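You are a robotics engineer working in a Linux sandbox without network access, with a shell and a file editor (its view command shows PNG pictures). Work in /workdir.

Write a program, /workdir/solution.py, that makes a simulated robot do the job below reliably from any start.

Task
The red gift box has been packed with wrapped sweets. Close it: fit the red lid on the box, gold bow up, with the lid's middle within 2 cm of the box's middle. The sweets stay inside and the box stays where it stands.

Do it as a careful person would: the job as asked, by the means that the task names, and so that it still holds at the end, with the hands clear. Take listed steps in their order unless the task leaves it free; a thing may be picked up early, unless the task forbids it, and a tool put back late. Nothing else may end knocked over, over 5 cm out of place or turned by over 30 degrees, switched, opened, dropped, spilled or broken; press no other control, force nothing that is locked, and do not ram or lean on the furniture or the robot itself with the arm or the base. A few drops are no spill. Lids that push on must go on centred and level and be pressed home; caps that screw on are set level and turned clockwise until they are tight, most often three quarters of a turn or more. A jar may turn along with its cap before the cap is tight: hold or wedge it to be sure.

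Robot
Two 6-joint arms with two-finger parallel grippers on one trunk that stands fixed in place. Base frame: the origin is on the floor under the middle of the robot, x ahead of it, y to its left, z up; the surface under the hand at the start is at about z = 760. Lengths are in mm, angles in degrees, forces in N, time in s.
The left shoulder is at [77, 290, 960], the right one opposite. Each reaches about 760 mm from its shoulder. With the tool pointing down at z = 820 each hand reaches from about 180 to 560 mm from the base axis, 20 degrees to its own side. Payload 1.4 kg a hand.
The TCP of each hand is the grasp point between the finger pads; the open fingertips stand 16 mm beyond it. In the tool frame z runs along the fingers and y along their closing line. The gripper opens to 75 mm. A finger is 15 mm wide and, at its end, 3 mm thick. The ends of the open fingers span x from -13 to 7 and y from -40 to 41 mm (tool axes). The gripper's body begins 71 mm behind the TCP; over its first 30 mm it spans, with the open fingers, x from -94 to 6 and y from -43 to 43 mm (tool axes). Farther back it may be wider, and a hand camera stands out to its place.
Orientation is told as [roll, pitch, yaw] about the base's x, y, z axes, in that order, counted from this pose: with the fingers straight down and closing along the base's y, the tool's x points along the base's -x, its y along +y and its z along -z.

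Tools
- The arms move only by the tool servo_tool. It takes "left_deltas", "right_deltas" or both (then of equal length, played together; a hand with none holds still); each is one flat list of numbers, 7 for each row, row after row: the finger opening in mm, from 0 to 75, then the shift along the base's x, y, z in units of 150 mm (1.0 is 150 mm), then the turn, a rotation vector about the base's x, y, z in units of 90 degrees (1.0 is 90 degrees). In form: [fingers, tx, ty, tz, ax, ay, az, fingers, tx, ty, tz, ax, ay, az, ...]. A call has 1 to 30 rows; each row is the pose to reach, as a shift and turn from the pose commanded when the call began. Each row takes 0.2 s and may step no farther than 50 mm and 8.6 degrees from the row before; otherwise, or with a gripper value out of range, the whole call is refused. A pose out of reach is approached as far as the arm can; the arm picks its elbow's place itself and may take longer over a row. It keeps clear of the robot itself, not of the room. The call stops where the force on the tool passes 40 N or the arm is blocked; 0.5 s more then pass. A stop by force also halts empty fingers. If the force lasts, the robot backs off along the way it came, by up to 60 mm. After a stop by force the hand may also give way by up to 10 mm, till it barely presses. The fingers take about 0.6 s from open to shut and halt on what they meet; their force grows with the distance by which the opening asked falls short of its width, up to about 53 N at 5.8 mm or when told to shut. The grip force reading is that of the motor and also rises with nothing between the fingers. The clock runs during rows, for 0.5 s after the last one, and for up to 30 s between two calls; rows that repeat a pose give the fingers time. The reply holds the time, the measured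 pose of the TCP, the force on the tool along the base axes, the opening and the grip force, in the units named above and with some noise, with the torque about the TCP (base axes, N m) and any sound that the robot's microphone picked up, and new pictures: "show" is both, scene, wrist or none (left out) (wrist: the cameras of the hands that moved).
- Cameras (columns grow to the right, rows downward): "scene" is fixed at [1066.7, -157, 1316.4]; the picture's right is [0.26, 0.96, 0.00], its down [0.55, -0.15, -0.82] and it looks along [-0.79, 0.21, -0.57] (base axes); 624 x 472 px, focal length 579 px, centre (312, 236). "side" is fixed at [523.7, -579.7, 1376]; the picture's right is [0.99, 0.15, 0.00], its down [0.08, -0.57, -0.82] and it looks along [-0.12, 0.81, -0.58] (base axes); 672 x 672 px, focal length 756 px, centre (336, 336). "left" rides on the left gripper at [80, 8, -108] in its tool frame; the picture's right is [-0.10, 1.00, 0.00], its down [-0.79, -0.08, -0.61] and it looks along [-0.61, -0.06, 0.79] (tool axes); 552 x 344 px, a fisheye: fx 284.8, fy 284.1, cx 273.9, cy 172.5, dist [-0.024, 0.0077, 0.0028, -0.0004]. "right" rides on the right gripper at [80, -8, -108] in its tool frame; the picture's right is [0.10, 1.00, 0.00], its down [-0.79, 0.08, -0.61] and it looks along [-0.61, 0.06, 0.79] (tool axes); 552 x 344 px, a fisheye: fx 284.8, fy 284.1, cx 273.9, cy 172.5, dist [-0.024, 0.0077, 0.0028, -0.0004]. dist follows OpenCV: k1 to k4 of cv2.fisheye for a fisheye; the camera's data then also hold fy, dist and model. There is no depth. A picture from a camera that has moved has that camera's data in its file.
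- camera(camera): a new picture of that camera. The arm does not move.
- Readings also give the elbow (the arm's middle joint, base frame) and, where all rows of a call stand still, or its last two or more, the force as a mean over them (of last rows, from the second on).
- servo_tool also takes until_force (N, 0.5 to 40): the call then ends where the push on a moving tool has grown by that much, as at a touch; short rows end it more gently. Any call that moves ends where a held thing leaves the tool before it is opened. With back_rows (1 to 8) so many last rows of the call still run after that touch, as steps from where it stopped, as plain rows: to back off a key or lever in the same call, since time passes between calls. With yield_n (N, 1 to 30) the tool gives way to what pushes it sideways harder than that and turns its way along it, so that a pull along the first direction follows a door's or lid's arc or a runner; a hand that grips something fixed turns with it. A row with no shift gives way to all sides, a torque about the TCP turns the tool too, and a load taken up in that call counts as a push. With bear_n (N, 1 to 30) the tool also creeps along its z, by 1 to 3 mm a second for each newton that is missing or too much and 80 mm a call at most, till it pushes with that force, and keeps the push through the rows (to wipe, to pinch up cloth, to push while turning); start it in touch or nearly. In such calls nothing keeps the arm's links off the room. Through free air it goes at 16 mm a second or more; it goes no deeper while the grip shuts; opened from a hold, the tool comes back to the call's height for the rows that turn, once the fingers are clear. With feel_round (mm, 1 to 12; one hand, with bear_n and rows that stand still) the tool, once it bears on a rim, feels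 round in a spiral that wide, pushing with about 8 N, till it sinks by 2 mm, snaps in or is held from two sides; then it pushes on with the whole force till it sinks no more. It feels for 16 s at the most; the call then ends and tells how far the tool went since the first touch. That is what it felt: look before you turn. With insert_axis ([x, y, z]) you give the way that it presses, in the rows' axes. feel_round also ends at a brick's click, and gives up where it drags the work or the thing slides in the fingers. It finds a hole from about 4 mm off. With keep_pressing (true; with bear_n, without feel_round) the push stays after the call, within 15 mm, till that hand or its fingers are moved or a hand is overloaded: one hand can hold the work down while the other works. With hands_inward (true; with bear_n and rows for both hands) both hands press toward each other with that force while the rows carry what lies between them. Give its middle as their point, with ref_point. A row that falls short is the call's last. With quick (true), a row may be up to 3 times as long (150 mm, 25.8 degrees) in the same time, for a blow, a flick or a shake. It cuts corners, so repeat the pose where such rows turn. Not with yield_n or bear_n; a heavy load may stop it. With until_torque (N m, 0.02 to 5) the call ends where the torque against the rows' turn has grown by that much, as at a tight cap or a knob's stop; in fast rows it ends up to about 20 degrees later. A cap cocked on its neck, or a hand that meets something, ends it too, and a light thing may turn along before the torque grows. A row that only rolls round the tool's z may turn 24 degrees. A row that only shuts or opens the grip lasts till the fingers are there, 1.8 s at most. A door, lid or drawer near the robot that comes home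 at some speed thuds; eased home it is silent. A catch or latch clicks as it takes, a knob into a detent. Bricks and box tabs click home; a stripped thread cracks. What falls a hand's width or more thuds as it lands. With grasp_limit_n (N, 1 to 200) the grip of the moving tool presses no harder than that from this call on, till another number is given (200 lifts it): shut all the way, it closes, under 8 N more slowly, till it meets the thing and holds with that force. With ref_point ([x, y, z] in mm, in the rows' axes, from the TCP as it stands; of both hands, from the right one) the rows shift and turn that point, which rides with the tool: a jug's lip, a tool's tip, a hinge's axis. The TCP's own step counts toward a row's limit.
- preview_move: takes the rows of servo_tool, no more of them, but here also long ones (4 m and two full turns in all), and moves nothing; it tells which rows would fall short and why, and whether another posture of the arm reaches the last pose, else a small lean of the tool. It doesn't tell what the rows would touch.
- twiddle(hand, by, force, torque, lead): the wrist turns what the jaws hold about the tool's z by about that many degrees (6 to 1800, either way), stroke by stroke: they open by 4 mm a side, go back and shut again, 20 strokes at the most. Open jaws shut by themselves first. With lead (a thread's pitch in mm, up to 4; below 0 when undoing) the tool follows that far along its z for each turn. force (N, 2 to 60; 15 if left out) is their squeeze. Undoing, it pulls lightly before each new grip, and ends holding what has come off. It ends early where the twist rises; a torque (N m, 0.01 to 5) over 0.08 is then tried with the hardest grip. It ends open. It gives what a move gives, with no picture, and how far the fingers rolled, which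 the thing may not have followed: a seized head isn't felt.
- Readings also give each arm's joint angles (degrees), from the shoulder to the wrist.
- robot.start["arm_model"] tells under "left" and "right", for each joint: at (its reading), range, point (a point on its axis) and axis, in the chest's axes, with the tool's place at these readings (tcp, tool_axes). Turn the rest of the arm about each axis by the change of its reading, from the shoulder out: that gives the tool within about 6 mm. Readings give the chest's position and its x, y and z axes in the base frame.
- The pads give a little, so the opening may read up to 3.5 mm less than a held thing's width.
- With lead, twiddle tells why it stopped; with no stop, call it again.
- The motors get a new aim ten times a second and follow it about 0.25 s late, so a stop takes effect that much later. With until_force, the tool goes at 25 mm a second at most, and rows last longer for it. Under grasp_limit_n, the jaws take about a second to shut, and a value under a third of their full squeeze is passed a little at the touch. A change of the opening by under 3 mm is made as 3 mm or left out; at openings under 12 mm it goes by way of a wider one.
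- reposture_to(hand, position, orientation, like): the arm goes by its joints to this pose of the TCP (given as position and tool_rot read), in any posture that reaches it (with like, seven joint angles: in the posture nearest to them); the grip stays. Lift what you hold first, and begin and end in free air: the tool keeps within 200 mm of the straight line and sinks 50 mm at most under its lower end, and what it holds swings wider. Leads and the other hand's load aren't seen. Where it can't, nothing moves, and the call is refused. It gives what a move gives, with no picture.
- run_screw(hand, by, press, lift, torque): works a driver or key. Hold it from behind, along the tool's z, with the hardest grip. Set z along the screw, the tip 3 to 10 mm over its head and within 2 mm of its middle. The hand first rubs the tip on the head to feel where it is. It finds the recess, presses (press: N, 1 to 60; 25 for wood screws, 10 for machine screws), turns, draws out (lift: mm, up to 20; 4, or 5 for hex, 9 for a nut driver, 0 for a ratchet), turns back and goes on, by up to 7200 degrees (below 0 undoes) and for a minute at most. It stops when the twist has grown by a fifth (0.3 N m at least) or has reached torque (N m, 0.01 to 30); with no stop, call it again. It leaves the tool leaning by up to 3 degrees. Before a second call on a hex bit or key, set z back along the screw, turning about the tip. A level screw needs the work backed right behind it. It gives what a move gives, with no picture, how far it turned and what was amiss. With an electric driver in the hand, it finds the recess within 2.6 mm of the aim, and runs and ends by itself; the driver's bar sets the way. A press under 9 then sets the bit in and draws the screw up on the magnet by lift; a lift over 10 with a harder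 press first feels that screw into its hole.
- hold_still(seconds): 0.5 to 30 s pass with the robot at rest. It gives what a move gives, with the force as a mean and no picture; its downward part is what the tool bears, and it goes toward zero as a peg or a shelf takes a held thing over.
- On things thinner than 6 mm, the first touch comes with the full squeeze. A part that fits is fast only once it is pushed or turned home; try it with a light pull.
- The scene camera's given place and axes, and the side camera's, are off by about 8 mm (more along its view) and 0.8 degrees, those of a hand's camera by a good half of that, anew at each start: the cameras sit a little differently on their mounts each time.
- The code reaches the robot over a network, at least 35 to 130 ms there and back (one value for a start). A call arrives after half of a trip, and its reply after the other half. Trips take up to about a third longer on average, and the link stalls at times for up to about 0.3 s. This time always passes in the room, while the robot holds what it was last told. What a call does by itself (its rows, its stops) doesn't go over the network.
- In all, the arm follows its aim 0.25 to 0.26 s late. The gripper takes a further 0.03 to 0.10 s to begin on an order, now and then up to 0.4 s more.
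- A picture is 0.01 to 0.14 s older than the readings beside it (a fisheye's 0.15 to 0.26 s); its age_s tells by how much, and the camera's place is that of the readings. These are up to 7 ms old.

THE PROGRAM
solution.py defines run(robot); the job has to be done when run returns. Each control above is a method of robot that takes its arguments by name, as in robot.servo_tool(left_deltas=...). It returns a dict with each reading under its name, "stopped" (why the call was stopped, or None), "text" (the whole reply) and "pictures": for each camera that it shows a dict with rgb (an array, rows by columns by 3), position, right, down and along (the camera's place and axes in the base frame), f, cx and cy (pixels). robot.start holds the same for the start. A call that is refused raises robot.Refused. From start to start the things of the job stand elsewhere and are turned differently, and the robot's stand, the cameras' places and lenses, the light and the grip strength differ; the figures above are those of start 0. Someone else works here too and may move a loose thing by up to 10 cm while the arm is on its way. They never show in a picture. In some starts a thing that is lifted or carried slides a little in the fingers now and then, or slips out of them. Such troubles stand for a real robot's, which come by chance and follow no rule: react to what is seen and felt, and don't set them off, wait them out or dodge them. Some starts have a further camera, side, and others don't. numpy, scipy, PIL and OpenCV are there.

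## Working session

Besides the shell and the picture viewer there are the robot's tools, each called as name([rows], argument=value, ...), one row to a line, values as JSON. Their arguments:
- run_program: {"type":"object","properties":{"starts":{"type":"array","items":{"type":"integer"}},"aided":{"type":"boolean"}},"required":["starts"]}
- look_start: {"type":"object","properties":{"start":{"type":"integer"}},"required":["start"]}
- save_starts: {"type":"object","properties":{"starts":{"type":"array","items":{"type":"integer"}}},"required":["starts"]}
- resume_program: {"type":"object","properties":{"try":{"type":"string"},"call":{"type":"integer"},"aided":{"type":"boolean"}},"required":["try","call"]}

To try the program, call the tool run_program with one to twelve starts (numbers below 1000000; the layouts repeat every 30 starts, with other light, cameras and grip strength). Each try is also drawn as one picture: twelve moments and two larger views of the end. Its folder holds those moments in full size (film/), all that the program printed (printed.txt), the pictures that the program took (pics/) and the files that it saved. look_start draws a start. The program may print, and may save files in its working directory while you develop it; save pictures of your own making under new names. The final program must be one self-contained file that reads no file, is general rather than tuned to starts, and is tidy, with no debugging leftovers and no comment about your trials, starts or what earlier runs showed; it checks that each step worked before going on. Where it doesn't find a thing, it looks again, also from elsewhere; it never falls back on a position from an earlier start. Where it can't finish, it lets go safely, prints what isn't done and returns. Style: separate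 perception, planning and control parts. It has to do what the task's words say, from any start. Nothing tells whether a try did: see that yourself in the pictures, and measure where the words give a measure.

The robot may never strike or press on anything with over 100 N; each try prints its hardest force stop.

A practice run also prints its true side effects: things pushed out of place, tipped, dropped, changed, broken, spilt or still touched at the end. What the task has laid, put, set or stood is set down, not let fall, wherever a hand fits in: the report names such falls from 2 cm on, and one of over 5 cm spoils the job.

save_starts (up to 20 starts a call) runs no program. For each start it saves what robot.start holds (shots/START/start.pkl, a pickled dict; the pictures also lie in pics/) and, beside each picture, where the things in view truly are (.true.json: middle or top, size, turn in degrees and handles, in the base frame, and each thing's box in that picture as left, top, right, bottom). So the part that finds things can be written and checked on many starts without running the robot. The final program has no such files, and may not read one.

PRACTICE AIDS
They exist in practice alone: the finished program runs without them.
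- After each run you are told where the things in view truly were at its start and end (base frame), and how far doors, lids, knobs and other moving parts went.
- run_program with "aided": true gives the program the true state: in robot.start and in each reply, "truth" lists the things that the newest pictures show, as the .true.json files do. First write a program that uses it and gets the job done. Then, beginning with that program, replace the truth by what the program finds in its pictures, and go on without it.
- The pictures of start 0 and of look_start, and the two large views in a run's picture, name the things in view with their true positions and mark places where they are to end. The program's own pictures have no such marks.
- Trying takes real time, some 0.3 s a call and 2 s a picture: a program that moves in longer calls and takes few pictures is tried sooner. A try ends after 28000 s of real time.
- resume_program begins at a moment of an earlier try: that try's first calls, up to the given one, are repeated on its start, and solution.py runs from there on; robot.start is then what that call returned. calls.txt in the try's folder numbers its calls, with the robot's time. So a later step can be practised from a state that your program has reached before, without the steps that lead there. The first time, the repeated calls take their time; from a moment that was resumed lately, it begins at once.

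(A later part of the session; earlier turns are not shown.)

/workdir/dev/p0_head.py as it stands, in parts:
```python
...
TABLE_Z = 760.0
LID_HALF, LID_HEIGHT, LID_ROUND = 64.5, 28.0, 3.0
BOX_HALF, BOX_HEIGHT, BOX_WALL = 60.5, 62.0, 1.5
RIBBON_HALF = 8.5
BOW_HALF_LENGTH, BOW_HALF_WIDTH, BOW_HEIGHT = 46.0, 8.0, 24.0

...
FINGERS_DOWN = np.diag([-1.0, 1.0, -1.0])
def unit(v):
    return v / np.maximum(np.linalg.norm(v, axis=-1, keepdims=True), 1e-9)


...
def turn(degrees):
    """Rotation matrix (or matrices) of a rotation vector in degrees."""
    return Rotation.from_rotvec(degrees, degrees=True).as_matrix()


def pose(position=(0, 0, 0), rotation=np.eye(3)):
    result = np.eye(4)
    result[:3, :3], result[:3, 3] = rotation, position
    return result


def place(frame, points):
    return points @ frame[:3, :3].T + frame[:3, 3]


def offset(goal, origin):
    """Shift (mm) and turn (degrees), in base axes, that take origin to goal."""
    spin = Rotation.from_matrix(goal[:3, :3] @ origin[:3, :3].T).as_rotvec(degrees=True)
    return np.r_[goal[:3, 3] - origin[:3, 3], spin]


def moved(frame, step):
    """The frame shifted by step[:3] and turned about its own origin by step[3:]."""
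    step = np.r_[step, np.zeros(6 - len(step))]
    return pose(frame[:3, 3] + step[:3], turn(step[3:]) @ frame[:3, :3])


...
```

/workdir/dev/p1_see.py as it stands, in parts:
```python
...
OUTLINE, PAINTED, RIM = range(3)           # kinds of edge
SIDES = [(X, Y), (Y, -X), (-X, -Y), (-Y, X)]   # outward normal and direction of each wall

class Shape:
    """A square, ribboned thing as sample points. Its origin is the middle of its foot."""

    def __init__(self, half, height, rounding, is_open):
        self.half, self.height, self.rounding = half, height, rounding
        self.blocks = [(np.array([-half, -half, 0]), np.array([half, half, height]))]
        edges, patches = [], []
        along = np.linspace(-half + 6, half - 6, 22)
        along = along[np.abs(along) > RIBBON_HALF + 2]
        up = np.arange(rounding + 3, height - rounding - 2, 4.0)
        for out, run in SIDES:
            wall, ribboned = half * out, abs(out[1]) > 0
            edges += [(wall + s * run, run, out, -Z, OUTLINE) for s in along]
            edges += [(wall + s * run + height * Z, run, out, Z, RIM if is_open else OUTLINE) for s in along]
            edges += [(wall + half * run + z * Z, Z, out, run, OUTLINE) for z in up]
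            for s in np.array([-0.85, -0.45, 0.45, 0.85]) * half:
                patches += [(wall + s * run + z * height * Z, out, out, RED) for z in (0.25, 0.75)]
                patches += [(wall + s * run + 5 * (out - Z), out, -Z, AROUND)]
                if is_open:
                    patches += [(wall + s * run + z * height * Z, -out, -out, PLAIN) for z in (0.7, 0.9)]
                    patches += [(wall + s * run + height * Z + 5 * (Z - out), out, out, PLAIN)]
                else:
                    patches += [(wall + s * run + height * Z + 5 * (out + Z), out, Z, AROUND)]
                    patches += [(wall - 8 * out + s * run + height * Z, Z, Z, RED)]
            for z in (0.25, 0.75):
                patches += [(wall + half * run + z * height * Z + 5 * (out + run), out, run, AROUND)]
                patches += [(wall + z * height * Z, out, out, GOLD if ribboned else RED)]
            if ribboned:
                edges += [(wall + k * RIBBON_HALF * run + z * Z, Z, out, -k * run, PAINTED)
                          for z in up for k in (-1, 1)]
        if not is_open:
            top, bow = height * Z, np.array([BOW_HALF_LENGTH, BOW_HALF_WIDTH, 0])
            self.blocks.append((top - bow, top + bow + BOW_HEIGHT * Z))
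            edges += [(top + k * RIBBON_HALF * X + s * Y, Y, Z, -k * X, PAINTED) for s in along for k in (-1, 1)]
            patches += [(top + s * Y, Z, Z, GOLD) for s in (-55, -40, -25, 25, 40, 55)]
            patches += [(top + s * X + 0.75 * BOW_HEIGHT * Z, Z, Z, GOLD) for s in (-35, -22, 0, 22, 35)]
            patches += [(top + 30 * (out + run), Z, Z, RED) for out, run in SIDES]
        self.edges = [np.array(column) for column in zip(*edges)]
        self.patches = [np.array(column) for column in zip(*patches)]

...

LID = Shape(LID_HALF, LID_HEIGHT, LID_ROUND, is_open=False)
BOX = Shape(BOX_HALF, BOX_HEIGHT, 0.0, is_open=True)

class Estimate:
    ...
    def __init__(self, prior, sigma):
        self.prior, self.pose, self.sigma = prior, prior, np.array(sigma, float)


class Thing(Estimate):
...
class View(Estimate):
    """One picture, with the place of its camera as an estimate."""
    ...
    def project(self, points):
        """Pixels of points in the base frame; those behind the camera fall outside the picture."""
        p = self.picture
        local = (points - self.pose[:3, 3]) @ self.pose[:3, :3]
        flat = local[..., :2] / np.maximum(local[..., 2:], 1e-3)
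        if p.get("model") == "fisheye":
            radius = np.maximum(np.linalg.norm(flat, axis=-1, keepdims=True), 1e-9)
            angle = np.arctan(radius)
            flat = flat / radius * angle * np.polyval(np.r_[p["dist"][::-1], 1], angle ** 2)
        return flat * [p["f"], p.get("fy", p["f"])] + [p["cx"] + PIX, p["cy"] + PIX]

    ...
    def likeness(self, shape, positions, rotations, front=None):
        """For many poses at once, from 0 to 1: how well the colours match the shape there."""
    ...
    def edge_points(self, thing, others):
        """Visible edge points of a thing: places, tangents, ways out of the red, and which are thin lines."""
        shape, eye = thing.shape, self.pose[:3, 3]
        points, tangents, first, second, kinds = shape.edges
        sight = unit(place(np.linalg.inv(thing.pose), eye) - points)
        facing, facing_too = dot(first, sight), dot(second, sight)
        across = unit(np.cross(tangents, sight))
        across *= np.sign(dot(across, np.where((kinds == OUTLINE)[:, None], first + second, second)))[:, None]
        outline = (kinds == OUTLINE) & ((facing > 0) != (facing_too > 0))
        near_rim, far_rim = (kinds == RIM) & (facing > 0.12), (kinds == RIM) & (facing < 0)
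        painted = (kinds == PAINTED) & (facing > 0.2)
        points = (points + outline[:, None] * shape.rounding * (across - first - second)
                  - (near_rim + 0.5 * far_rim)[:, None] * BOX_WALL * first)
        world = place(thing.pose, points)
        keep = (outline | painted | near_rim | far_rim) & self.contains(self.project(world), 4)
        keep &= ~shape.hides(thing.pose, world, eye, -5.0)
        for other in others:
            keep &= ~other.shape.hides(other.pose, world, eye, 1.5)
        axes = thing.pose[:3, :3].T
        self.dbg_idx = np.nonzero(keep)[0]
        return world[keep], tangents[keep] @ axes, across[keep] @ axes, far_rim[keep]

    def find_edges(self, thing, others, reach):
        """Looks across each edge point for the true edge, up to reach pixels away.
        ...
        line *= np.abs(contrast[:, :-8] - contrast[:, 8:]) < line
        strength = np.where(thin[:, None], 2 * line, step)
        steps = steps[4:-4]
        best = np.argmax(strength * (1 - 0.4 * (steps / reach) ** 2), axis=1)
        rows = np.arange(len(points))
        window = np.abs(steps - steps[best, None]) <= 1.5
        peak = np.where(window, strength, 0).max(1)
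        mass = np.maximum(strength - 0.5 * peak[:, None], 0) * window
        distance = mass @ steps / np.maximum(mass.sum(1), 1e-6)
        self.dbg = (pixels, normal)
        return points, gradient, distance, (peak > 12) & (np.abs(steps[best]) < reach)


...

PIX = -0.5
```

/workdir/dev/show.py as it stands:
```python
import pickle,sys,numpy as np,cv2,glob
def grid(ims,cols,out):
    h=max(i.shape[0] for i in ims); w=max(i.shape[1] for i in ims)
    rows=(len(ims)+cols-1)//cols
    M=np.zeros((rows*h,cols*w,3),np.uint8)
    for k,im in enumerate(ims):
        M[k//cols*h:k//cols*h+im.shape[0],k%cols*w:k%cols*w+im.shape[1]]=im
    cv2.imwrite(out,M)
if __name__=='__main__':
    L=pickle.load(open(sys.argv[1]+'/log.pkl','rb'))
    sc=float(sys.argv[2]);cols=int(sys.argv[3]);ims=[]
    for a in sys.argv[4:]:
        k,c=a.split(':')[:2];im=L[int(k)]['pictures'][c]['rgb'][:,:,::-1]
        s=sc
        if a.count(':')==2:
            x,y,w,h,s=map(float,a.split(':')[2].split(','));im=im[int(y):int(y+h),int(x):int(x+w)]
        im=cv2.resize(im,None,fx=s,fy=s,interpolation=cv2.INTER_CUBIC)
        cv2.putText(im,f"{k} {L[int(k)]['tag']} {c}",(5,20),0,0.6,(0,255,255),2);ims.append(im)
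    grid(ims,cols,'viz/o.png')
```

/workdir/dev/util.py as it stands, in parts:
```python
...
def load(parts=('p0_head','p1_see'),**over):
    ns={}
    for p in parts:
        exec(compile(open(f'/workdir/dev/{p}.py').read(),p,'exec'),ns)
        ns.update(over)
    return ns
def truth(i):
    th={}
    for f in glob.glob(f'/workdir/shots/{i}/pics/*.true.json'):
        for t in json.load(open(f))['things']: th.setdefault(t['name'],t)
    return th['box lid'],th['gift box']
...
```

View /workdir/viz/o.png

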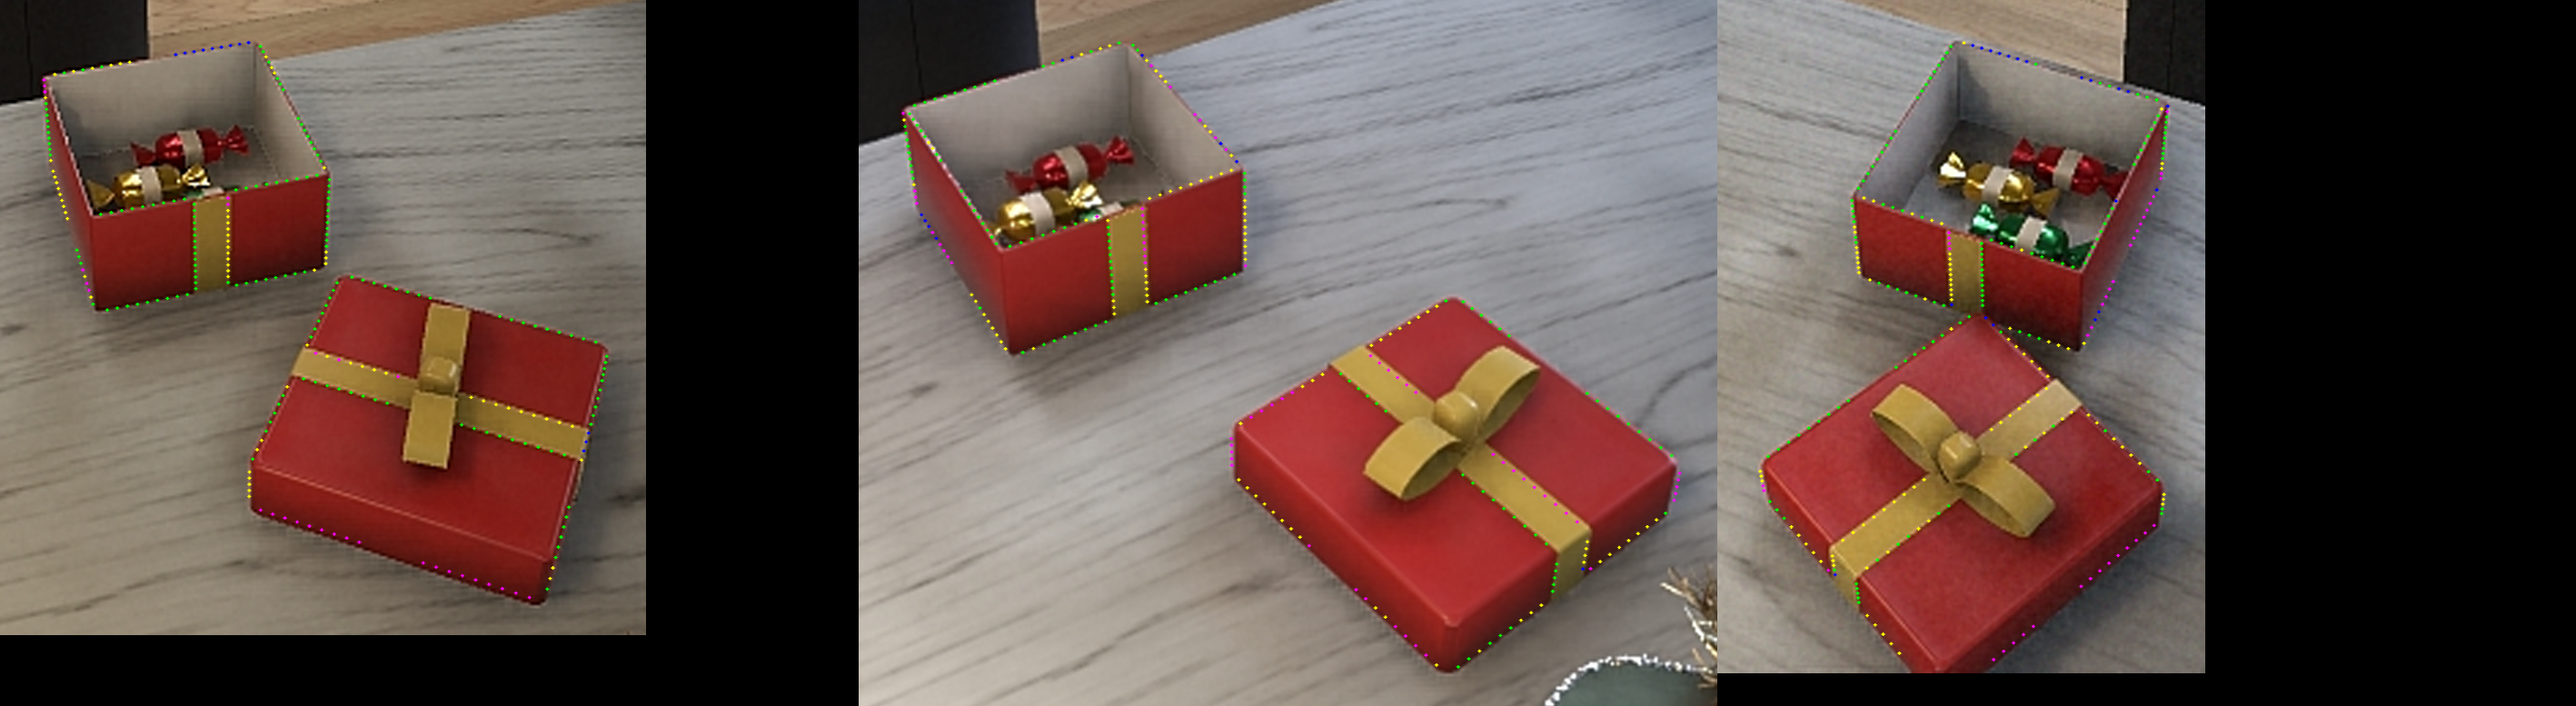

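```bash
cd /workdir; cat > dev/cal.py <<'E'
from util import *
ns=load();globals().update(ns)
# per-edge-class regression of residuals on geometric offsets
def classes(shape):
    P,T,N1,N2,K=shape.edges[:5]
    c=np.where(K==PAINTED,np.where(N1[:,2]>.5,'ribtop','ribside'),np.where(K==RIM,'rim',np.where(N2[:,2]<-.5,'foot',np.where(N2[:,2]>.5,'top','vert'))))
    return c
FLAT=(.4,.4,.01,.01,.01,.3)
data=[]
def coarse(v,things):
    # shift the camera so that colours match
    rnd=np.random.default_rng(0);best=v.pose
    def sc(T):
        v.pose=T;return sum(v.likeness(t.shape,t.pose[None,:3,3],t.pose[None,:3,:3])[0] for t in things)
    b=sc(best)
    for k in range(400):
        T=moved(best,rnd.normal(size=6)*v.sigma*(1 if k<150 else .3)*.7);s=sc(T)
        if s>b:b,best=s,T
    v.pose=best
def add(name,pic,l,b):
    lid=Thing(LID,pose([*l['centre'][:2],760],turn(l['yaw']*Z)),FLAT);box=Thing(BOX,pose([*b['centre'][:2],760],turn(b['yaw']*Z)),(.01,)*6)
    v=View(name,pic,(8,8,8,.8,.8,.8) if name in('scene','side') else (8,8,8,3,3,3))
    coarse(v,[lid,box]);fit([lid,box],[v]);data.append((v,lid,box))
for i in range(40):
    s=pickle.load(open(f'shots/{i}/start.pkl','rb'));l,b=truth(i)
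    for c in s['pictures']: 
        add(c,s['pictures'][c],l,b)
    print(i,[(v.name[0],np.round(offset(v.pose,v.told),1).tolist(),ll.support[v.name],bb.support[v.name]) for v,ll,bb in data[-3:-1]])
pickle.dump([(v.name,v.pose,l.pose,b.pose) for v,l,b in data],open('dev/calposes.pkl','wb'))
E
time python3 dev/cal.py | cut -c1-200
```

```text
0 [('r', [3.5, 3.3, 11.5, -3.0, 1.1, -3.8], (17, 95), (117, 168)), ('l', [6.7, 5.5, 0.4, 1.7, -0.7, -1.7], (90, 113), (107, 168))]
1 [('r', [6.0, -11.5, 10.7, -2.5, 2.3, 3.5], (35, 98), (125, 168)), ('l', [-0.5, -0.3, 4.4, 2.4, 0.4, 0.0], (80, 107), (115, 168))]
2 [('r', [1.1, 0.5, 2.9, -1.4, -0.7, -1.3], (57, 114), (98, 150)), ('l', [9.8, 4.1, 10.3, -0.2, 4.5, 1.4], (45, 110), (99, 168))]
3 [('r', [-8.0, 4.0, 6.3, -1.2, -2.8, 1.4], (2, 112), (111, 168)), ('l', [9.0, 6.9, 8.3, 2.7, 1.9, -2.5], (108, 113), (101, 168))]
4 [('r', [-6.1, 8.2, 2.6, 1.3, -0.9, -1.5], (67, 115), (131, 150)), ('l', [-1.9, -0.4, 7.8, -0.4, -1.2, 0.0], (54, 119), (104, 168))]
5 [('r', [-6.3, 1.0, 6.3, -1.9, -2.2, 1.7], (14, 96), (115, 168)), ('l', [0.9, -2.3, 1.4, -1.9, 0.2, 0.1], (94, 110), (126, 168))]
6 [('r', [5.6, -3.2, 9.3, -2.8, 2.3, 1.7], (64, 101), (97, 150)), ('l', [-2.8, -4.6, 1.8, 0.5, -1.1, 1.1], (59, 103), (120, 168))]
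7 [('r', [7.8, -3.4, 14.7, -1.2, 1.3, 0.9], (78, 103), (138, 168)), ('l', [-1.1, 5.4, 6.6, 0.3, 1.7, 0.4], (59, 97), (114, 168))]
8 [('r', [4.6, 4.3, 1.2, 0.2, -0.3, -1.8], (20, 103), (114, 162)), ('l', [-7.2, -2.1, 6.2, 1.3, -1.3, 1.7], (66, 116), (104, 168))]
9 [('r', [-4.3, -4.2, 8.8, 1.7, 1.5, -0.5], (35, 82), (117, 168)), ('l', [-2.2, -2.0, 10.2, 1.1, 1.3, 1.3], (46, 100), (100, 168))]
10 [('r', [7.2, 4.4, 3.8, -2.4, 0.3, -1.2], (60, 104), (117, 155)), ('l', [-1.9, 2.4, 0.5, 1.9, -1.2, 1.2], (57, 105), (114, 168))]
11 [('r', [10.0, -2.1, 1.4, -2.9, 2.4, 0.8], (20, 98), (132, 168)), ('l', [-0.8, 0.1, 4.4, 0.6, -0.3, -2.0], (81, 112), (138, 168))]
12 [('r', [-9.5, 10.3, 2.6, 1.1, -2.4, -2.1], (27, 79), (121, 168)), ('l', [4.2, 2.6, 15.4, 0.1, 3.3, 1.5], (81, 100), (113, 168))]
13 [('r', [-0.4, 0.3, 12.9, -3.8, 0.4, -0.2], (29, 118), (105, 168)), ('l', [10.5, -7.6, 12.0, 3.5, 3.7, 1.5], (55, 112), (101, 138))]
14 [('r', [-3.2, 6.9, 2.6, -1.4, -2.2, -2.0], (28, 102), (122, 168)), ('l', [-3.5, -1.9, 6.6, 1.8, -1.1, -2.0], (73, 118), (124, 168))]
15 [('r', [0.7, -0.9, 15.3, -0.9, 1.6, -0.2], (46, 114), (129, 168)), ('l', [6.7, -0.5, 10.8, 2.4, 2.3, -0.6], (29, 116), (107, 138))]
16 [('r', [-9.3, -2.4, -0.8, 1.7, -1.5, 3.1], (48, 109), (118, 150)), ('l', [-6.6, -2.2, 3.2, -0.7, -2.1, -0.9], (107, 116), (133, 168))]
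17 [('r', [2.2, -1.2, 6.4, -2.2, -0.1, -1.6], (21, 100), (115, 150)), ('l', [2.3, -0.1, 3.1, 1.5, 0.5, 0.5], (86, 116), (122, 168))]
18 [('r', [1.9, 1.7, 2.4, 0.6, 0.1, -1.4], (36, 100), (80, 150)), ('l', [4.6, 2.1, 2.7, -1.1, 1.4, -1.2], (56, 115), (102, 168))]
19 [('r', [-7.3, 0.5, 8.0, 0.4, -0.0, 1.5], (43, 106), (124, 160)), ('l', [5.7, 1.0, 3.6, 0.8, 1.3, 1.7], (53, 116), (88, 168))]
20 [('r', [-5.1, 6.7, 2.3, -0.3, -1.6, -0.8], (27, 109), (107, 150)), ('l', [1.7, -7.2, 1.9, -0.8, -0.5, 3.1], (102, 115), (132, 168))]
21 [('r', [-9.1, 9.3, 5.2, 1.0, -1.3, -2.9], (6, 92), (129, 168)), ('l', [-7.1, 1.9, 9.6, 0.9, 2.5, 0.7], (104, 116), (122, 168))]
22 [('r', [3.9, -7.7, 3.1, -0.8, 1.1, 4.6], (60, 91), (91, 160)), ('l', [11.1, 3.1, 1.1, 2.1, 2.3, 5.6], (36, 112), (73, 168))]
23 [('r', [1.0, -6.0, 7.4, -1.3, 1.4, 2.6], (53, 88), (94, 168)), ('l', [-0.0, 1.8, 9.3, 0.2, 1.1, 1.0], (64, 96), (121, 159))]
24 [('r', [6.4, -0.5, 3.7, -1.5, 1.6, -1.2], (49, 101), (100, 150)), ('l', [3.8, -4.4, 7.9, 3.0, -0.3, 2.2], (68, 105), (91, 168))]
25 [('r', [6.2, -8.0, 5.8, -2.7, 1.9, 1.6], (51, 108), (88, 150)), ('l', [5.3, 5.1, 8.1, 1.9, -0.2, -1.0], (109, 115), (109, 168))]
26 [('r', [-5.5, 1.4, 5.0, -2.1, -0.1, 4.5], (101, 114), (101, 159)), ('l', [2.0, -6.2, 10.5, -0.5, 0.3, 0.1], (101, 110), (94, 150))]
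27 [('r', [-4.0, 0.0, 13.6, 0.5, 1.7, -0.3], (64, 101), (103, 159)), ('l', [-3.1, 0.7, 10.9, 0.5, -0.5, -2.7], (59, 117), (86, 168))]
28 [('r', [9.7, 4.4, 2.2, -2.7, 0.9, 1.6], (47, 97), (125, 168)), ('l', [1.4, -1.0, 7.1, 1.8, 0.7, 1.4], (53, 96), (98, 168))]
29 [('r', [3.7, -2.9, 8.1, -0.3, 0.9, 2.4], (73, 118), (121, 160)), ('l', [-1.4, -6.2, 0.9, 1.6, -1.7, -2.7], (84, 118), (134, 168))]
30 [('r', [6.9, 4.3, 8.7, -2.6, 0.4, -3.4], (7, 92), (109, 168)), ('l', [4.0, -1.1, 2.1, 2.1, -0.8, -1.9], (73, 113), (109, 168))]
31 [('r', [-1.1, -8.9, 17.3, -2.4, 2.0, 4.3], (52, 93), (77, 150)), ('l', [6.6, -6.5, -0.0, 1.9, 0.4, 1.2], (92, 101), (119, 168))]
32 [('r', [-5.4, 2.1, 5.6, -0.2, -0.8, -1.4], (54, 114), (121, 150)), ('l', [9.2, 0.4, 9.5, 0.4, 5.0, 1.8], (37, 110), (101, 168))]
33 [('r', [-6.5, 3.1, 2.5, -0.9, -2.6, 1.8], (36, 110), (100, 160)), ('l', [5.8, -3.3, 9.0, 2.2, 2.2, -3.7], (99, 113), (87, 168))]
34 [('r', [-2.3, -1.0, -1.2, 1.5, -1.4, -1.4], (56, 112), (96, 150)), ('l', [10.3, -1.5, -3.0, 0.2, -0.8, 0.2], (74, 112), (113, 168))]
35 [('r', [-9.2, 6.0, 1.1, -2.1, -2.1, 0.8], (9, 96), (116, 168)), ('l', [-5.9, 7.7, 11.1, -2.1, -0.2, 0.1], (90, 111), (121, 168))]
36 [('r', [6.5, -0.8, 8.5, -3.0, 1.8, 1.5], (38, 99), (121, 168)), ('l', [-5.8, -6.6, 6.2, 0.2, -1.0, 0.6], (95, 115), (127, 168))]
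37 [('r', [8.3, -3.6, 2.1, 0.0, 1.4, 0.9], (70, 87), (113, 150)), ('l', [5.6, 3.1, 10.8, 1.3, 1.2, 0.7], (44, 108), (132, 168))]
38 [('r', [0.5, -1.4, 7.5, 0.8, 0.0, -1.4], (23, 104), (93, 150)), ('l', [2.4, -5.5, 3.9, 1.1, -0.7, 1.4], (54, 116), (121, 168))]
39 [('r', [-6.1, -1.6, 12.7, 2.0, 1.8, -0.4], (32, 80), (100, 168)), ('l', [9.0, 1.0, 8.3, 1.0, 1.7, 1.6], (61, 100), (88, 168))]
real	0m18.366s
user	0m17.114s
sys	0m1.383s
```

```bash
cd /workdir; cat > dev/cal2.py <<'E'
from util import *
ns=load();globals().update(ns)
import copy
P=pickle.load(open('dev/calposes.pkl','rb'));k=0;data=[]
for i in range(40):
    s=pickle.load(open(f'shots/{i}/start.pkl','rb'));l,b=truth(i)
    for c in s['pictures']:
        n,vp,lp,bp=P[k];k+=1
        v=View(c,s['pictures'][c],(8,8,8,.8,.8,.8) if c in('scene','side') else (8,8,8,3,3,3));v.pose=vp
        lid=Thing(LID,pose([*l['centre'][:2],760],turn(l['yaw']*Z)),(.4,.4,.01,.01,.01,.3));lid.pose=lp
        box=Thing(BOX,pose([*b['centre'][:2],760],turn(b['yaw']*Z)),(.01,)*6)
        data.append((v,lid,box))
names=['lid_half','lid_h','lid_foot','r_top','r_foot','r_vert','rib_half','rib_thick','box_half','box_h','box_foot','b_rvert','near_rim','far_rim','bias_out_px','bias_paint_px','pixu','pixv']
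def run(cams,fixed):
  Hs=np.zeros((len(names),)*2);gs=np.zeros(len(names));store=[]
  for v,lid,box in data:
    if v.name not in cams: continue
    Js=[];Ds=[];ms=[]
    for t,o in((lid,box),(box,lid)):
        pts,g,d,f=v.find_edges(t,[o],3)
        if not len(pts): continue
        idx=v.dbg_idx;px,nrm=v.dbg
        _,_,across,thin=v.edge_points(t,[o])
        E=[a[idx] for a in t.shape.edges];R=t.pose[:3,:3]
        n1,n2,K=E[2]@R.T,E[3]@R.T,E[4]
        top=(K==OUTLINE)&(n2[:,2]>.5);foot=(K==OUTLINE)&(n2[:,2]<-.5);vert=(K==OUTLINE)&(abs(n2[:,2])<.5)
        pt=(K==PAINTED)&(n1[:,2]>.5);ps=(K==PAINTED)&~pt;rim=K==RIM
        D=np.zeros((len(pts),len(names)));S=lambda n,val:D.__setitem__((slice(None),names.index(n)),val)
        g1,g2,ga=dot(g,n1),dot(g,n2),dot(g,across)
        S('rib_half',-g2*(K==PAINTED));S('rib_thick',g1*(K==PAINTED))
        if t is lid:
            S('lid_half',g1*(top|foot|vert|ps)+g2*vert);S('lid_h',g[:,2]*(top|pt));S('lid_foot',g[:,2]*foot)
            for n,m in(('r_top',top),('r_foot',foot),('r_vert',vert)):S(n,(ga-g1-g2)*m)
        else:
            S('box_half',g1*(foot|vert|ps|rim)+g2*vert);S('box_h',g[:,2]*rim);S('box_foot',g[:,2]*foot);S('b_rvert',(ga-g1-g2)*vert)
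            S('near_rim',-g1*(rim&~thin));S('far_rim',-g1*thin)
        S('bias_out_px',1.*((K==OUTLINE)|(rim&~thin)));S('bias_paint_px',1.*(K==PAINTED));S('pixu',nrm[:,0]);S('pixv',nrm[:,1])
        J=np.zeros((len(pts),12));J[:,:6]=-np.c_[g,np.cross(np.radians(pts-v.pose[:3,3]),g)]
        if t is lid:J[:,6:]=np.c_[g,np.cross(np.radians(pts-t.pose[:3,3]),g)]
        Js.append(J[f]);Ds.append(D[f]);ms.append(d[f])
    st=np.r_[v.sigma,lid.sigma]**-2.*3;pull=np.r_[offset(v.prior,v.pose),offset(lid.prior,lid.pose)]
    store.append([np.vstack(Js),np.vstack(Ds),np.concatenate(ms),st,pull,np.zeros(12)])
  x=np.zeros(len(names))
  for it in range(12):
    Hs=np.diag([1e9 if n in fixed else 1. for n in names]);gs=np.zeros(len(names));res=[]
    for e in store:
        J,D,m,st,pull,y=e
        r=m-J@y-D@x;res.append(r);w=1/(1+(r/(.4 if it>2 else 1))**2)
        A=(J.T*w)@J+np.diag(st);B=(J.T*w)@D;a=(J.T*w)@m+st*pull
        Ai=np.linalg.inv(A);Hs+=(D.T*w)@D-B.T@Ai@B;gs+=(D.T*w)@m-B.T@Ai@a;e.append((Ai,a,B))
    x=np.linalg.solve(Hs,gs)
    for e in store:
        Ai,a,B=e.pop();e[5]=Ai@(a-B@x)
  print(cams,'mad',np.median(np.abs(np.concatenate(res))).round(3),{n:round(float(a),2) for n,a in zip(names,x) if n not in fixed})
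run(('scene','side'),['pixu','pixv'])
run(('scene','side'),['pixu','pixv','lid_half','box_half','box_h','box_foot','lid_foot'])
run(('scene',),['pixu','pixv','lid_half','box_half','box_h','box_foot','lid_foot'])
run(('side',),['pixu','pixv','lid_half','box_half','box_h','box_foot','lid_foot'])
run(('left','right'),['pixu','pixv','lid_half','box_half','box_h','box_foot','lid_foot'])
E
time python3 dev/cal2.py
```

```text
('scene', 'side') mad 0.127 {'lid_half': 0.11, 'lid_h': 2.34, 'lid_foot': -0.11, 'r_top': -0.43, 'r_foot': -1.06, 'r_vert': 3.42, 'rib_half': 0.52, 'rib_thick': 0.49, 'box_half': -0.34, 'box_h': 0.78, 'box_foot': 1.69, 'b_rvert': 0.95, 'near_rim': -0.12, 'far_rim': -0.13, 'bias_out_px': -0.15, 'bias_paint_px': -0.28}
('scene', 'side') mad 0.139 {'lid_h': 1.04, 'r_top': -1.23, 'r_foot': -4.21, 'r_vert': 2.24, 'rib_half': 0.54, 'rib_thick': 0.33, 'b_rvert': 1.44, 'near_rim': 0.05, 'far_rim': 0.51, 'bias_out_px': -0.38, 'bias_paint_px': -0.27}
('scene',) mad 0.136 {'lid_h': 1.18, 'r_top': -1.49, 'r_foot': -4.11, 'r_vert': 2.0, 'rib_half': 0.47, 'rib_thick': 0.26, 'b_rvert': 1.21, 'near_rim': 0.22, 'far_rim': 0.57, 'bias_out_px': -0.4, 'bias_paint_px': -0.29}
('side',) mad 0.138 {'lid_h': 1.09, 'r_top': -1.11, 'r_foot': -4.17, 'r_vert': 2.23, 'rib_half': 0.47, 'rib_thick': 0.36, 'b_rvert': 1.43, 'near_rim': 0.06, 'far_rim': 0.45, 'bias_out_px': -0.4, 'bias_paint_px': -0.36}
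('left', 'right') mad 0.152 {'lid_h': 1.3, 'r_top': -2.05, 'r_foot': -4.59, 'r_vert': 0.82, 'rib_half': 0.58, 'rib_thick': 0.17, 'b_rvert': 0.3, 'near_rim': 0.38, 'far_rim': 0.37, 'bias_out_px': -0.51, 'bias_paint_px': -0.25}
real	0m4.018s
user	0m2.789s
sys	0m1.359s
```

```bash
cd /workdir; python3 - <<'E'
s=open('dev/p0_head.py').read()
s=s.replace("LID_HALF, LID_HEIGHT, LID_ROUND = 64.5, 28.0, 3.0","LID_HALF, LID_HEIGHT = 64.5, 29.5")
s=s.replace("RIBBON_HALF = 8.5","RIBBON_HALF, RIBBON_THICKNESS = 9.0, 0.4")
s=s.replace("46.0, 8.0, 24.0","46.0, 8.0, 22.5")
open('dev/p0_head.py','w').write(s)
s=open('dev/p1_see.py').read()
s=s.replace("""    def __init__(self, half, height, rounding, is_open):
        self.half, self.height, self.rounding = half, height, rounding
""","""    def __init__(self, half, height, top_radius, corner_radius, is_open):
        self.half, self.height = half, height
""")
s=s.replace("np.linspace(-half + 6, half - 6, 22)","np.linspace(-half + 7, half - 7, 22)")
s=s.replace("np.arange(rounding + 3, height - rounding - 2, 4.0)","np.arange(5, height - 4, 4.0)")
s=s.replace("run, out, -Z, OUTLINE) for s","run, out, -Z, OUTLINE, 0) for s")
s=s.replace("""            edges += [(wall + s * run + height * Z, run, out, Z, RIM if is_open else OUTLINE) for s in along]""",
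"""            edges += [(wall + s * run + height * Z, run, out, Z, RIM if is_open else OUTLINE, top_radius)
                      for s in along]""")
s=s.replace("Z, out, run, OUTLINE) for z","Z, out, run, OUTLINE, corner_radius) for z")
s=s.replace("""[(wall + k * RIBBON_HALF * run + z * Z, Z, out, -k * run, PAINTED)
""","""[(wall + RIBBON_THICKNESS * out + k * RIBBON_HALF * run + z * Z, Z, out, -k * run, PAINTED, 0)
""")
s=s.replace("""[(top + k * RIBBON_HALF * X + s * Y, Y, Z, -k * X, PAINTED) for s in along for k in (-1, 1)]""",
"""[(top + RIBBON_THICKNESS * Z + k * RIBBON_HALF * X + s * Y, Y, Z, -k * X, PAINTED, 0)
                      for s in along for k in (-1, 1)]""")
s=s.replace("Shape(LID_HALF, LID_HEIGHT, LID_ROUND, is_open=False)","Shape(LID_HALF, LID_HEIGHT, 2.0, 5.0, is_open=False)")
s=s.replace("Shape(BOX_HALF, BOX_HEIGHT, 0.0, is_open=True)","Shape(BOX_HALF, BOX_HEIGHT, 0.0, 1.2, is_open=True)")
s=s.replace("points, tangents, first, second, kinds = shape.edges","points, tangents, first, second, kinds, radii = shape.edges")
s=s.replace("outline[:, None] * shape.rounding * (across","(outline * radii)[:, None] * (across")
s=s.replace("np.maximum(mass.sum(1), 1e-6)\n","np.maximum(mass.sum(1), 1e-6) + np.where(thin, 0, EDGE_BIAS)\n")
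s=s.replace("SIDES = [","EDGE_BIAS = 0.3                            # pixels by which blur makes red areas look smaller\nSIDES = [")
s=s.replace('[p["cx"] + PIX, p["cy"] + PIX]','[p["cx"] - 0.5, p["cy"] - 0.5]').replace("\n\nPIX = -0.5\n","")
open('dev/p1_see.py','w').write(s)
E
python3 dev/cal.py >/dev/null; python3 dev/cal2.py
cat > dev/fing.py <<'E'
from util import *
import numpy as np,cv2
ims=[]
for h in('left','right'):
    A=[]
    for i in range(40):
        s=pickle.load(open(f'shots/{i}/start.pkl','rb'));A.append(s['pictures'][h]['rgb'][:,:,::-1])
    ims+= [cv2.resize(a[90:330,60:490],None,fx=1.3,fy=1.3) for a in(A[1],A[7],np.mean(A,0).astype(np.uint8))]
grid(ims,3,'viz/o.png')
E
python3 dev/fing.py
```

```text
('scene', 'side') mad 0.122 {'lid_half': 0.11, 'lid_h': 1.07, 'lid_foot': 0.76, 'r_top': 0.59, 'r_foot': 0.75, 'r_vert': 1.49, 'rib_half': -0.0, 'rib_thick': 0.06, 'box_half': -0.32, 'box_h': 0.92, 'box_foot': 1.87, 'b_rvert': -0.16, 'near_rim': -0.06, 'far_rim': -0.12, 'bias_out_px': 0.13, 'bias_paint_px': -0.0}
('scene', 'side') mad 0.137 {'lid_h': -0.45, 'r_top': -0.22, 'r_foot': -1.41, 'r_vert': 0.33, 'rib_half': 0.02, 'rib_thick': -0.07, 'b_rvert': 0.29, 'near_rim': 0.05, 'far_rim': 0.54, 'bias_out_px': -0.08, 'bias_paint_px': 0.01}
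('scene',) mad 0.131 {'lid_h': -0.39, 'r_top': -0.5, 'r_foot': -1.47, 'r_vert': 0.13, 'rib_half': -0.02, 'rib_thick': -0.15, 'b_rvert': 0.09, 'near_rim': 0.18, 'far_rim': 0.58, 'bias_out_px': -0.09, 'bias_paint_px': 0.01}
('side',) mad 0.138 {'lid_h': -0.4, 'r_top': -0.12, 'r_foot': -1.43, 'r_vert': 0.34, 'rib_half': -0.04, 'rib_thick': -0.04, 'b_rvert': 0.27, 'near_rim': 0.07, 'far_rim': 0.48, 'bias_out_px': -0.12, 'bias_paint_px': -0.07}
('left', 'right') mad 0.156 {'lid_h': -0.36, 'r_top': -1.07, 'r_foot': -2.11, 'r_vert': -0.85, 'rib_half': 0.12, 'rib_thick': -0.24, 'b_rvert': -0.74, 'near_rim': 0.37, 'far_rim': 0.45, 'bias_out_px': -0.2, 'bias_paint_px': 0.07}
```

View /workdir/viz/o.png

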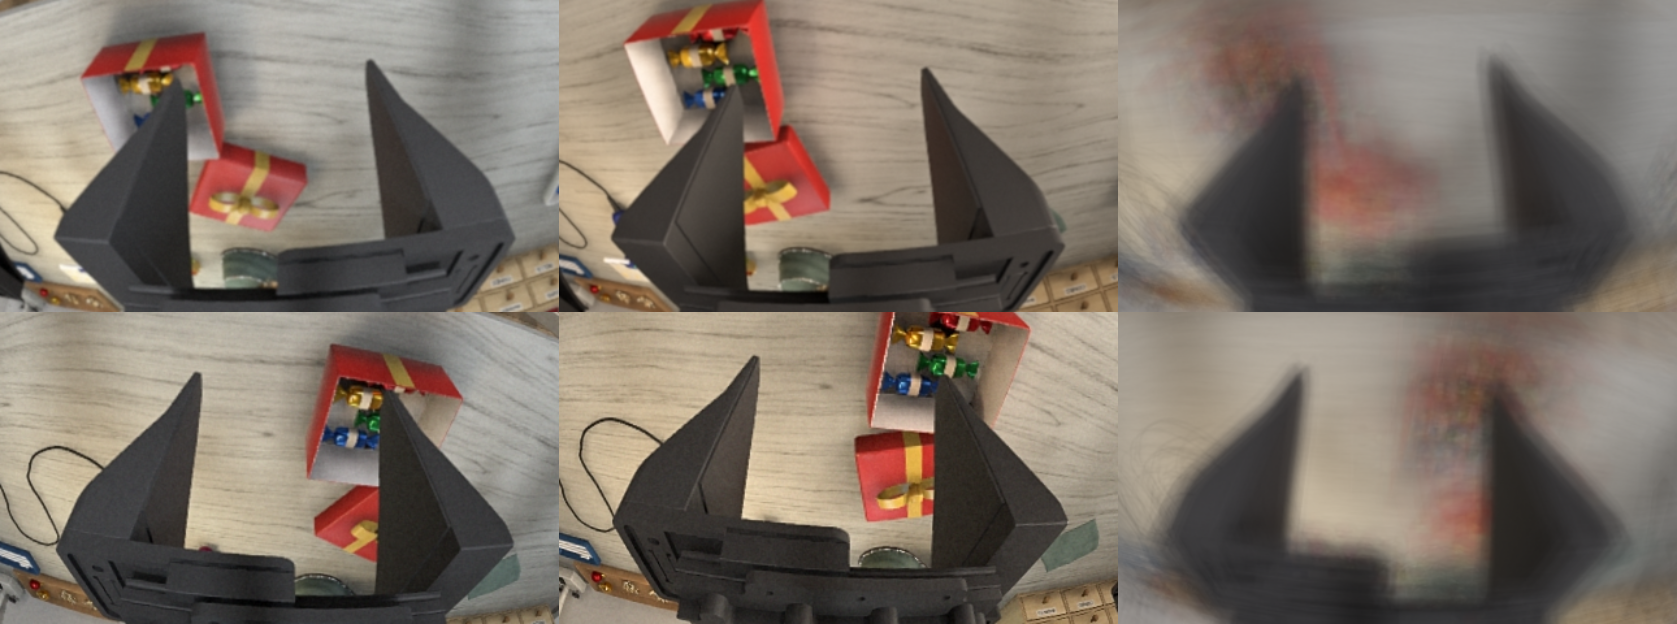

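```bash
cd /workdir; python3 - <<'E'
s=open('dev/p0_head.py').read()
s=s.replace("64.5, 29.5","64.5, 30.0").replace("60.5, 62.0, 1.5","60.3, 62.0, 1.5").replace("46.0, 8.0, 22.5","46.0, 8.0, 22.0")
open('dev/p0_head.py','w').write(s)
s=open('dev/p1_see.py').read()
s=s.replace("2.0, 5.0, is_open=False","2.5, 6.0, is_open=False").replace("EDGE_BIAS = 0.3 ","EDGE_BIAS = 0.35")
s=s.replace("edges += [(wall + s * run, run, out, -Z, OUTLINE, 0) for s in along]","edges += [(wall + s * run + is_open * Z, run, out, -Z, OUTLINE, 0.5) for s in along]")
open('dev/p1_see.py','w').write(s)
E
cat > dev/p2_kin.py <<'E'


# ---------------------------------------------------------------- kinematics

class Chain:
    """An arm's six turning joints, from the robot's own model of them."""

    def __init__(self, start, hand):
        model = start["arm_model"][hand]
        chest = pose(start["chest position"], np.transpose(start["chest axes"]))
        self.turning = np.linalg.norm(model["axis"], axis=1) > 0.5
        self.rest = np.array(model["at"])[self.turning]
        self.low, self.high = np.array(model["range"])[self.turning].T
        self.points = place(chest, np.array(model["point"])[self.turning])
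        self.axes = unit(np.array(model["axis"])[self.turning] @ chest[:3, :3].T)
        self.tool = chest @ pose(model["tcp"], Rotation.from_matrix(np.transpose(model["tool_axes"])).as_matrix())

    def links(self, joints):
        """The tool's pose, and each joint's point and axis."""
        frame, points, axes = np.eye(4), [], []
        for spin, point, axis in zip(turn(self.axes * (joints - self.rest)[:, None]), self.points, self.axes):
            points.append(place(frame, point))
            axes.append(frame[:3, :3] @ axis)
            frame = frame @ pose(point - spin @ point, spin)
        return frame @ self.tool, np.array(points), np.array(axes)

    def forward(self, joints):
        return self.links(joints)[0]

    def inverse(self, goal, joints=None):
        """Joint angles that give the tool this pose, elbow up, or None if it is out of reach."""
        joints = self.rest if joints is None else joints
        low = np.where(np.arange(6) == 2, STRAIGHT_ELBOW, self.low)
        for _ in range(30):
            tool, points, axes = self.links(joints)
            miss = offset(goal, tool) * [1, 1, 1, 3, 3, 3]
            if np.linalg.norm(miss) < 0.03:
                return joints
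            rates = np.vstack([np.radians(np.cross(axes, tool[:3, 3] - points)).T, 3 * axes.T])
            step = np.linalg.solve(rates.T @ rates + 0.002 * np.eye(6), rates.T @ miss)
            joints = np.clip(joints + step * min(1, 25 / np.abs(step).max()), low, self.high)
        return None


STRAIGHT_ELBOW = 17.0


def hand_rotation(direction, tilt):
    """Fingers closing level, leaning from straight down by tilt toward the compass direction."""
    return turn(direction * Z) @ turn(-tilt * Y) @ FINGERS_DOWN
E
cat > dev/p4_arm.py <<'E'


# ---------------------------------------------------------------- control

JOINT_SLACK = np.array([0.2, 0.8, 0.6, 0.45, 0.45, 0.4])   # degrees by which a moving joint trails its aim


class Arm:
    """Moves one hand, leading each joint by what friction holds it back."""

    def __init__(self, robot, name):
        self.robot, self.name = robot, name
        self.chain = Chain(robot.start, name)
        self.opening = 75.0
        self.lead_up, self.lead_down = JOINT_SLACK.copy(), -JOINT_SLACK
        self.note(robot.start)
        self.aim = self.chain.tool

    def note(self, reply):
        reading = {key[len(self.name) + 1:]: value for key, value in reply.items() if key.startswith(self.name)}
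        spin = Rotation.from_euler("xyz", reading["tool_rot"], degrees=True).as_matrix()
        self.tool = pose(reading["position"], spin @ FINGERS_DOWN)
        self.width = reading["grip_width"]
        self.joints = self.solve(self.tool, np.array(reading["joint angles"])[self.chain.turning])
        self.dbg = reading

    def solve(self, frame, near):
        joints = self.chain.inverse(frame, near)
        return near if joints is None else joints

    def play(self, aims, **options):
        """Commands the poses one after another; False if the robot stopped on the way."""
        for first in range(0, len(aims), 30):
            part = aims[first:first + 30]
            rows = [np.r_[self.opening, offset(aim, self.aim) / np.repeat([150, 90], 3)] for aim in part]
            reply = self.robot.servo_tool(**{self.name + "_deltas": np.ravel(rows).tolist()}, **options)
            self.note(reply)
            self.aim = self.tool if reply["stopped"] else part[-1]
            if reply["stopped"]:
                return False
        return True

    def move(self, goal, step=25.0, **options):
        """Goes straight to the goal, by at most step mm a row."""
        way = offset(goal, self.tool)
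        count = int(np.ceil(max(np.linalg.norm(way[:3]) / step, np.linalg.norm(way[3:]) / min(5, step / 3), 1)))
        before = joints = self.joints
        lead = self.solve(self.aim, joints) - joints
        lead0 = lead
        aims, anchor = [], joints
        for k in range(1, count + 1):
            joints = self.solve(moved(self.tool, way * k / count), joints)
            moving = np.abs(joints - anchor) > 0.08
            lead = np.where(moving, np.where(joints > anchor, self.lead_up, self.lead_down), lead)
            anchor = np.where(moving, joints, anchor)
            aims.append(self.chain.forward(joints + lead))
        done = self.play(aims + aims[-1:] * HOLD, **options)
        seen = joints + lead - self.joints
        if done:
            up, down = joints - before > 0.08, joints - before < -0.08
            self.lead_up = np.where(up & (self.joints - before > -0.1), self.lead_up + 0.7 * (seen - self.lead_up), self.lead_up)
            self.lead_down = np.where(down & (self.joints - before < 0.1), self.lead_down + 0.7 * (seen - self.lead_down), self.lead_down)
        np.set_printoptions(suppress=True, linewidth=200)
        print(' mv', np.round(way, 1), 'miss', np.round(offset(self.tool, goal), 1), '| dq', np.round(joints - before, 1), 'lead', np.round(lead, 1), 'qerr', np.round(self.joints - joints, 1))
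        return done


HOLD = 1
E
cat > dev/e3.py <<'E'
def run(robot):
    A=Arm(robot,'left')
    G=pose([440,0,960],hand_rotation(0,40))
    A.move(G)
    print(np.round(offset(A.chain.forward(np.array(A.dbg['joint angles'])[A.chain.turning]),A.tool),1))
    rnd=np.random.default_rng(1)
    for k in range(4):
        G=moved(pose([440,0,930],hand_rotation(0,40)),rnd.normal(size=6)*[4,4,4,2,2,2])
        A.move(G,8);A.move(G,8)
        G=moved(G,[0,0,-15]);A.move(G,4)
    print('far')
    G=pose([600,67,900],hand_rotation(-38,40));A.move(G)
    print(np.round(offset(A.chain.forward(np.array(A.dbg['joint angles'])[A.chain.turning]),A.tool),1))
    for k in range(3):
        G=moved(pose([620,67,880],hand_rotation(-38,42)),rnd.normal(size=6)*[3,3,4,2,2,2])
        A.move(G,8);A.move(G,8)
        G=moved(G,[0,0,-25]);A.move(G,5)
E
cat dev/p0_head.py dev/p2_kin.py dev/p4_arm.py dev/e3.py > solution.py
```

```text
(no output)
```

run_program(starts=[0], aided=true)

```text
start 0: the program crashed; ended at 8 s after 5 calls; force stops 0; side effects: none; picture: runs/005_start0/film.png
truly, at the start (base frame, mm): box lid middle [624.0, 67.0, 786.0], turned 142.0 degrees; gift box middle [440.0, 0.0, 791.0], turned -90.0 degrees; wrapped sweet middle [401.0, 15.0, 772.0], turned -90.0 degrees; wrapped sweet middle [427.0, -15.0, 772.0], turned -90.0 degrees; wrapped sweet middle [453.0, 15.0, 772.0], turned -90.0 degrees; wrapped sweet middle [479.0, -15.0, 772.0], turned -90.0 degrees
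truly, at the end (base frame, mm): box lid middle [624.0, 67.0, 786.0], turned 142.0 degrees; gift box middle [440.0, 0.0, 791.0], turned -90.0 degrees; wrapped sweet middle [401.0, 15.0, 772.0], turned -90.0 degrees; wrapped sweet middle [453.0, 15.0, 772.0], turned -90.0 degrees; wrapped sweet middle [427.0, -15.0, 772.0], turned -90.0 degrees; wrapped sweet middle [479.0, -15.0, 772.0], turned -90.0 degrees; glitter bauble middle [749.0, -163.0, 775.0], turned 41.0 degrees; frosted craft berry middle [788.0, -89.0, 768.0], turned -104.0 degrees; gold fir sprig middle [813.0, 69.0, 834.0], turned -138.0 degrees; glitter bauble middle [809.0, -78.0, 775.0], turned 173.0 degrees; hot glue stick middle [747.0, -257.0, 834.0], turned 11.0 degrees; wooden star middle [815.0, -104.0, 765.0], turned -158.0 degrees; drum ornament middle [845.0, -72.0, 773.0], turned -25.0 degrees
 mv [ 130.3 -126.1   -8.8   -0.2  -39.6    0.2] miss [-33.6  31.2   3.    0.1  10.1   0.3] | dq [ 13.6  11.9  -9.5 -33.1  26.4   6.3] lead [ 0.2  0.8 -0.6 -0.4  0.4 -0.4] qerr [-2.6 -3.8  1.4 10.4 -7.1  1.2]
[-0.2 -0.1  0.2  0.1 -0.  -0. ]
 mv [ 35.  -27.9 -31.7  -2.7  -8.3   0.8] miss [-18.2  16.2  -7.3   0.2   4.2   0.3] | dq [  1.1   4.1   4.2 -16.3   4.1   0.1] lead [ 2.   3.5  0.6 -7.7  5.4 -1. ] qerr [-1.  -2.4  3.7  2.3 -2.7  0.8]
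 mv [ 18.2 -16.2   7.3  -0.2  -4.2  -0.3] miss [-16.6  12.8 -10.5  -0.1   3.3   1. ] | dq [ 1.   2.4 -3.7 -2.3  2.7 -0.8] lead [ 2.7  5.2 -1.6 -9.4  7.3 -0.4] qerr [-0.5 -2.1  4.2  0.9 -1.8  1.7]
 mv [ 16.6 -12.8  -4.5   0.1  -3.3  -1. ] miss [-19.4  13.9 -22.4   1.4   4.    1.8] | dq [ 0.5  2.7 -1.7 -4.1  1.8 -1.7] lead [  3.    6.6  -1.6 -10.    8.5  -0.4] qerr [-0.  -0.4  4.2  1.2 -0.7  2.6]
Traceback (most recent call last):
  File "solution.py", line 184, in run
    A.move(G,8);A.move(G,8)
    ~~~~~~^^^^^
  File "solution.py", line 164, in move
    done = self.play(aims + aims[-1:] * HOLD, **options)
  File "solution.py", line 143, in play
    reply = self.robot.servo_tool(**{self.name + "_deltas": np.ravel(rows).tolist()}, **options)
Refused: row 1 steps farther than a row can; nothing moved
```

```bash
cd /workdir; cat $(ls -d runs/* | tail -1)/printed.txt | sed 's/  */ /g' | head -14
```

```text
 mv [ 130.3 -126.1 -8.8 -0.2 -39.6 0.2] miss [-33.6 31.2 3. 0.1 10.1 0.3] | dq [ 13.6 11.9 -9.5 -33.1 26.4 6.3] lead [ 0.2 0.8 -0.6 -0.4 0.4 -0.4] qerr [-2.6 -3.8 1.4 10.4 -7.1 1.2]
[-0.2 -0.1 0.2 0.1 -0. -0. ]
 mv [ 35. -27.9 -31.7 -2.7 -8.3 0.8] miss [-18.2 16.2 -7.3 0.2 4.2 0.3] | dq [ 1.1 4.1 4.2 -16.3 4.1 0.1] lead [ 2. 3.5 0.6 -7.7 5.4 -1. ] qerr [-1. -2.4 3.7 2.3 -2.7 0.8]
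 mv [ 18.2 -16.2 7.3 -0.2 -4.2 -0.3] miss [-16.6 12.8 -10.5 -0.1 3.3 1. ] | dq [ 1. 2.4 -3.7 -2.3 2.7 -0.8] lead [ 2.7 5.2 -1.6 -9.4 7.3 -0.4] qerr [-0.5 -2.1 4.2 0.9 -1.8 1.7]
 mv [ 16.6 -12.8 -4.5 0.1 -3.3 -1. ] miss [-19.4 13.9 -22.4 1.4 4. 1.8] | dq [ 0.5 2.7 -1.7 -4.1 1.8 -1.7] lead [ 3. 6.6 -1.6 -10. 8.5 -0.4] qerr [-0. -0.4 4.2 1.2 -0.7 2.6]
Traceback (most recent call last):
 File "solution.py", line 184, in run
 A.move(G,8);A.move(G,8)
 ~~~~~~^^^^^
 File "solution.py", line 164, in move
```

```bash
cd /workdir; cat > dev/e3.py <<'E'
def run(robot):
    A=Arm(robot,'left');B=Arm(robot,'right')
    G=pose([440,0,960],hand_rotation(0,40))
    rows=[float(x) for k in range(1,9) for x in np.r_[75,offset(G,A.tool)*k/8/np.repeat([150,90],3)]]
    r=robot.preview_move(left_deltas=rows);print({k:v for k,v in r.items()})
    r=robot.servo_tool(left_deltas=rows);print(r['text']);print([k for k in r])
    A.note(r);A.aim=G
    B.move(pose([330,-300,980],hand_rotation(20,0)))
    r=robot.servo_tool(left_deltas=[75,0,0,0,0,0,0]*3);print(r['text'][:200])
E
cat dev/p0_head.py dev/p2_kin.py dev/p4_arm.py dev/e3.py > solution.py
```

```text
(no output)
```

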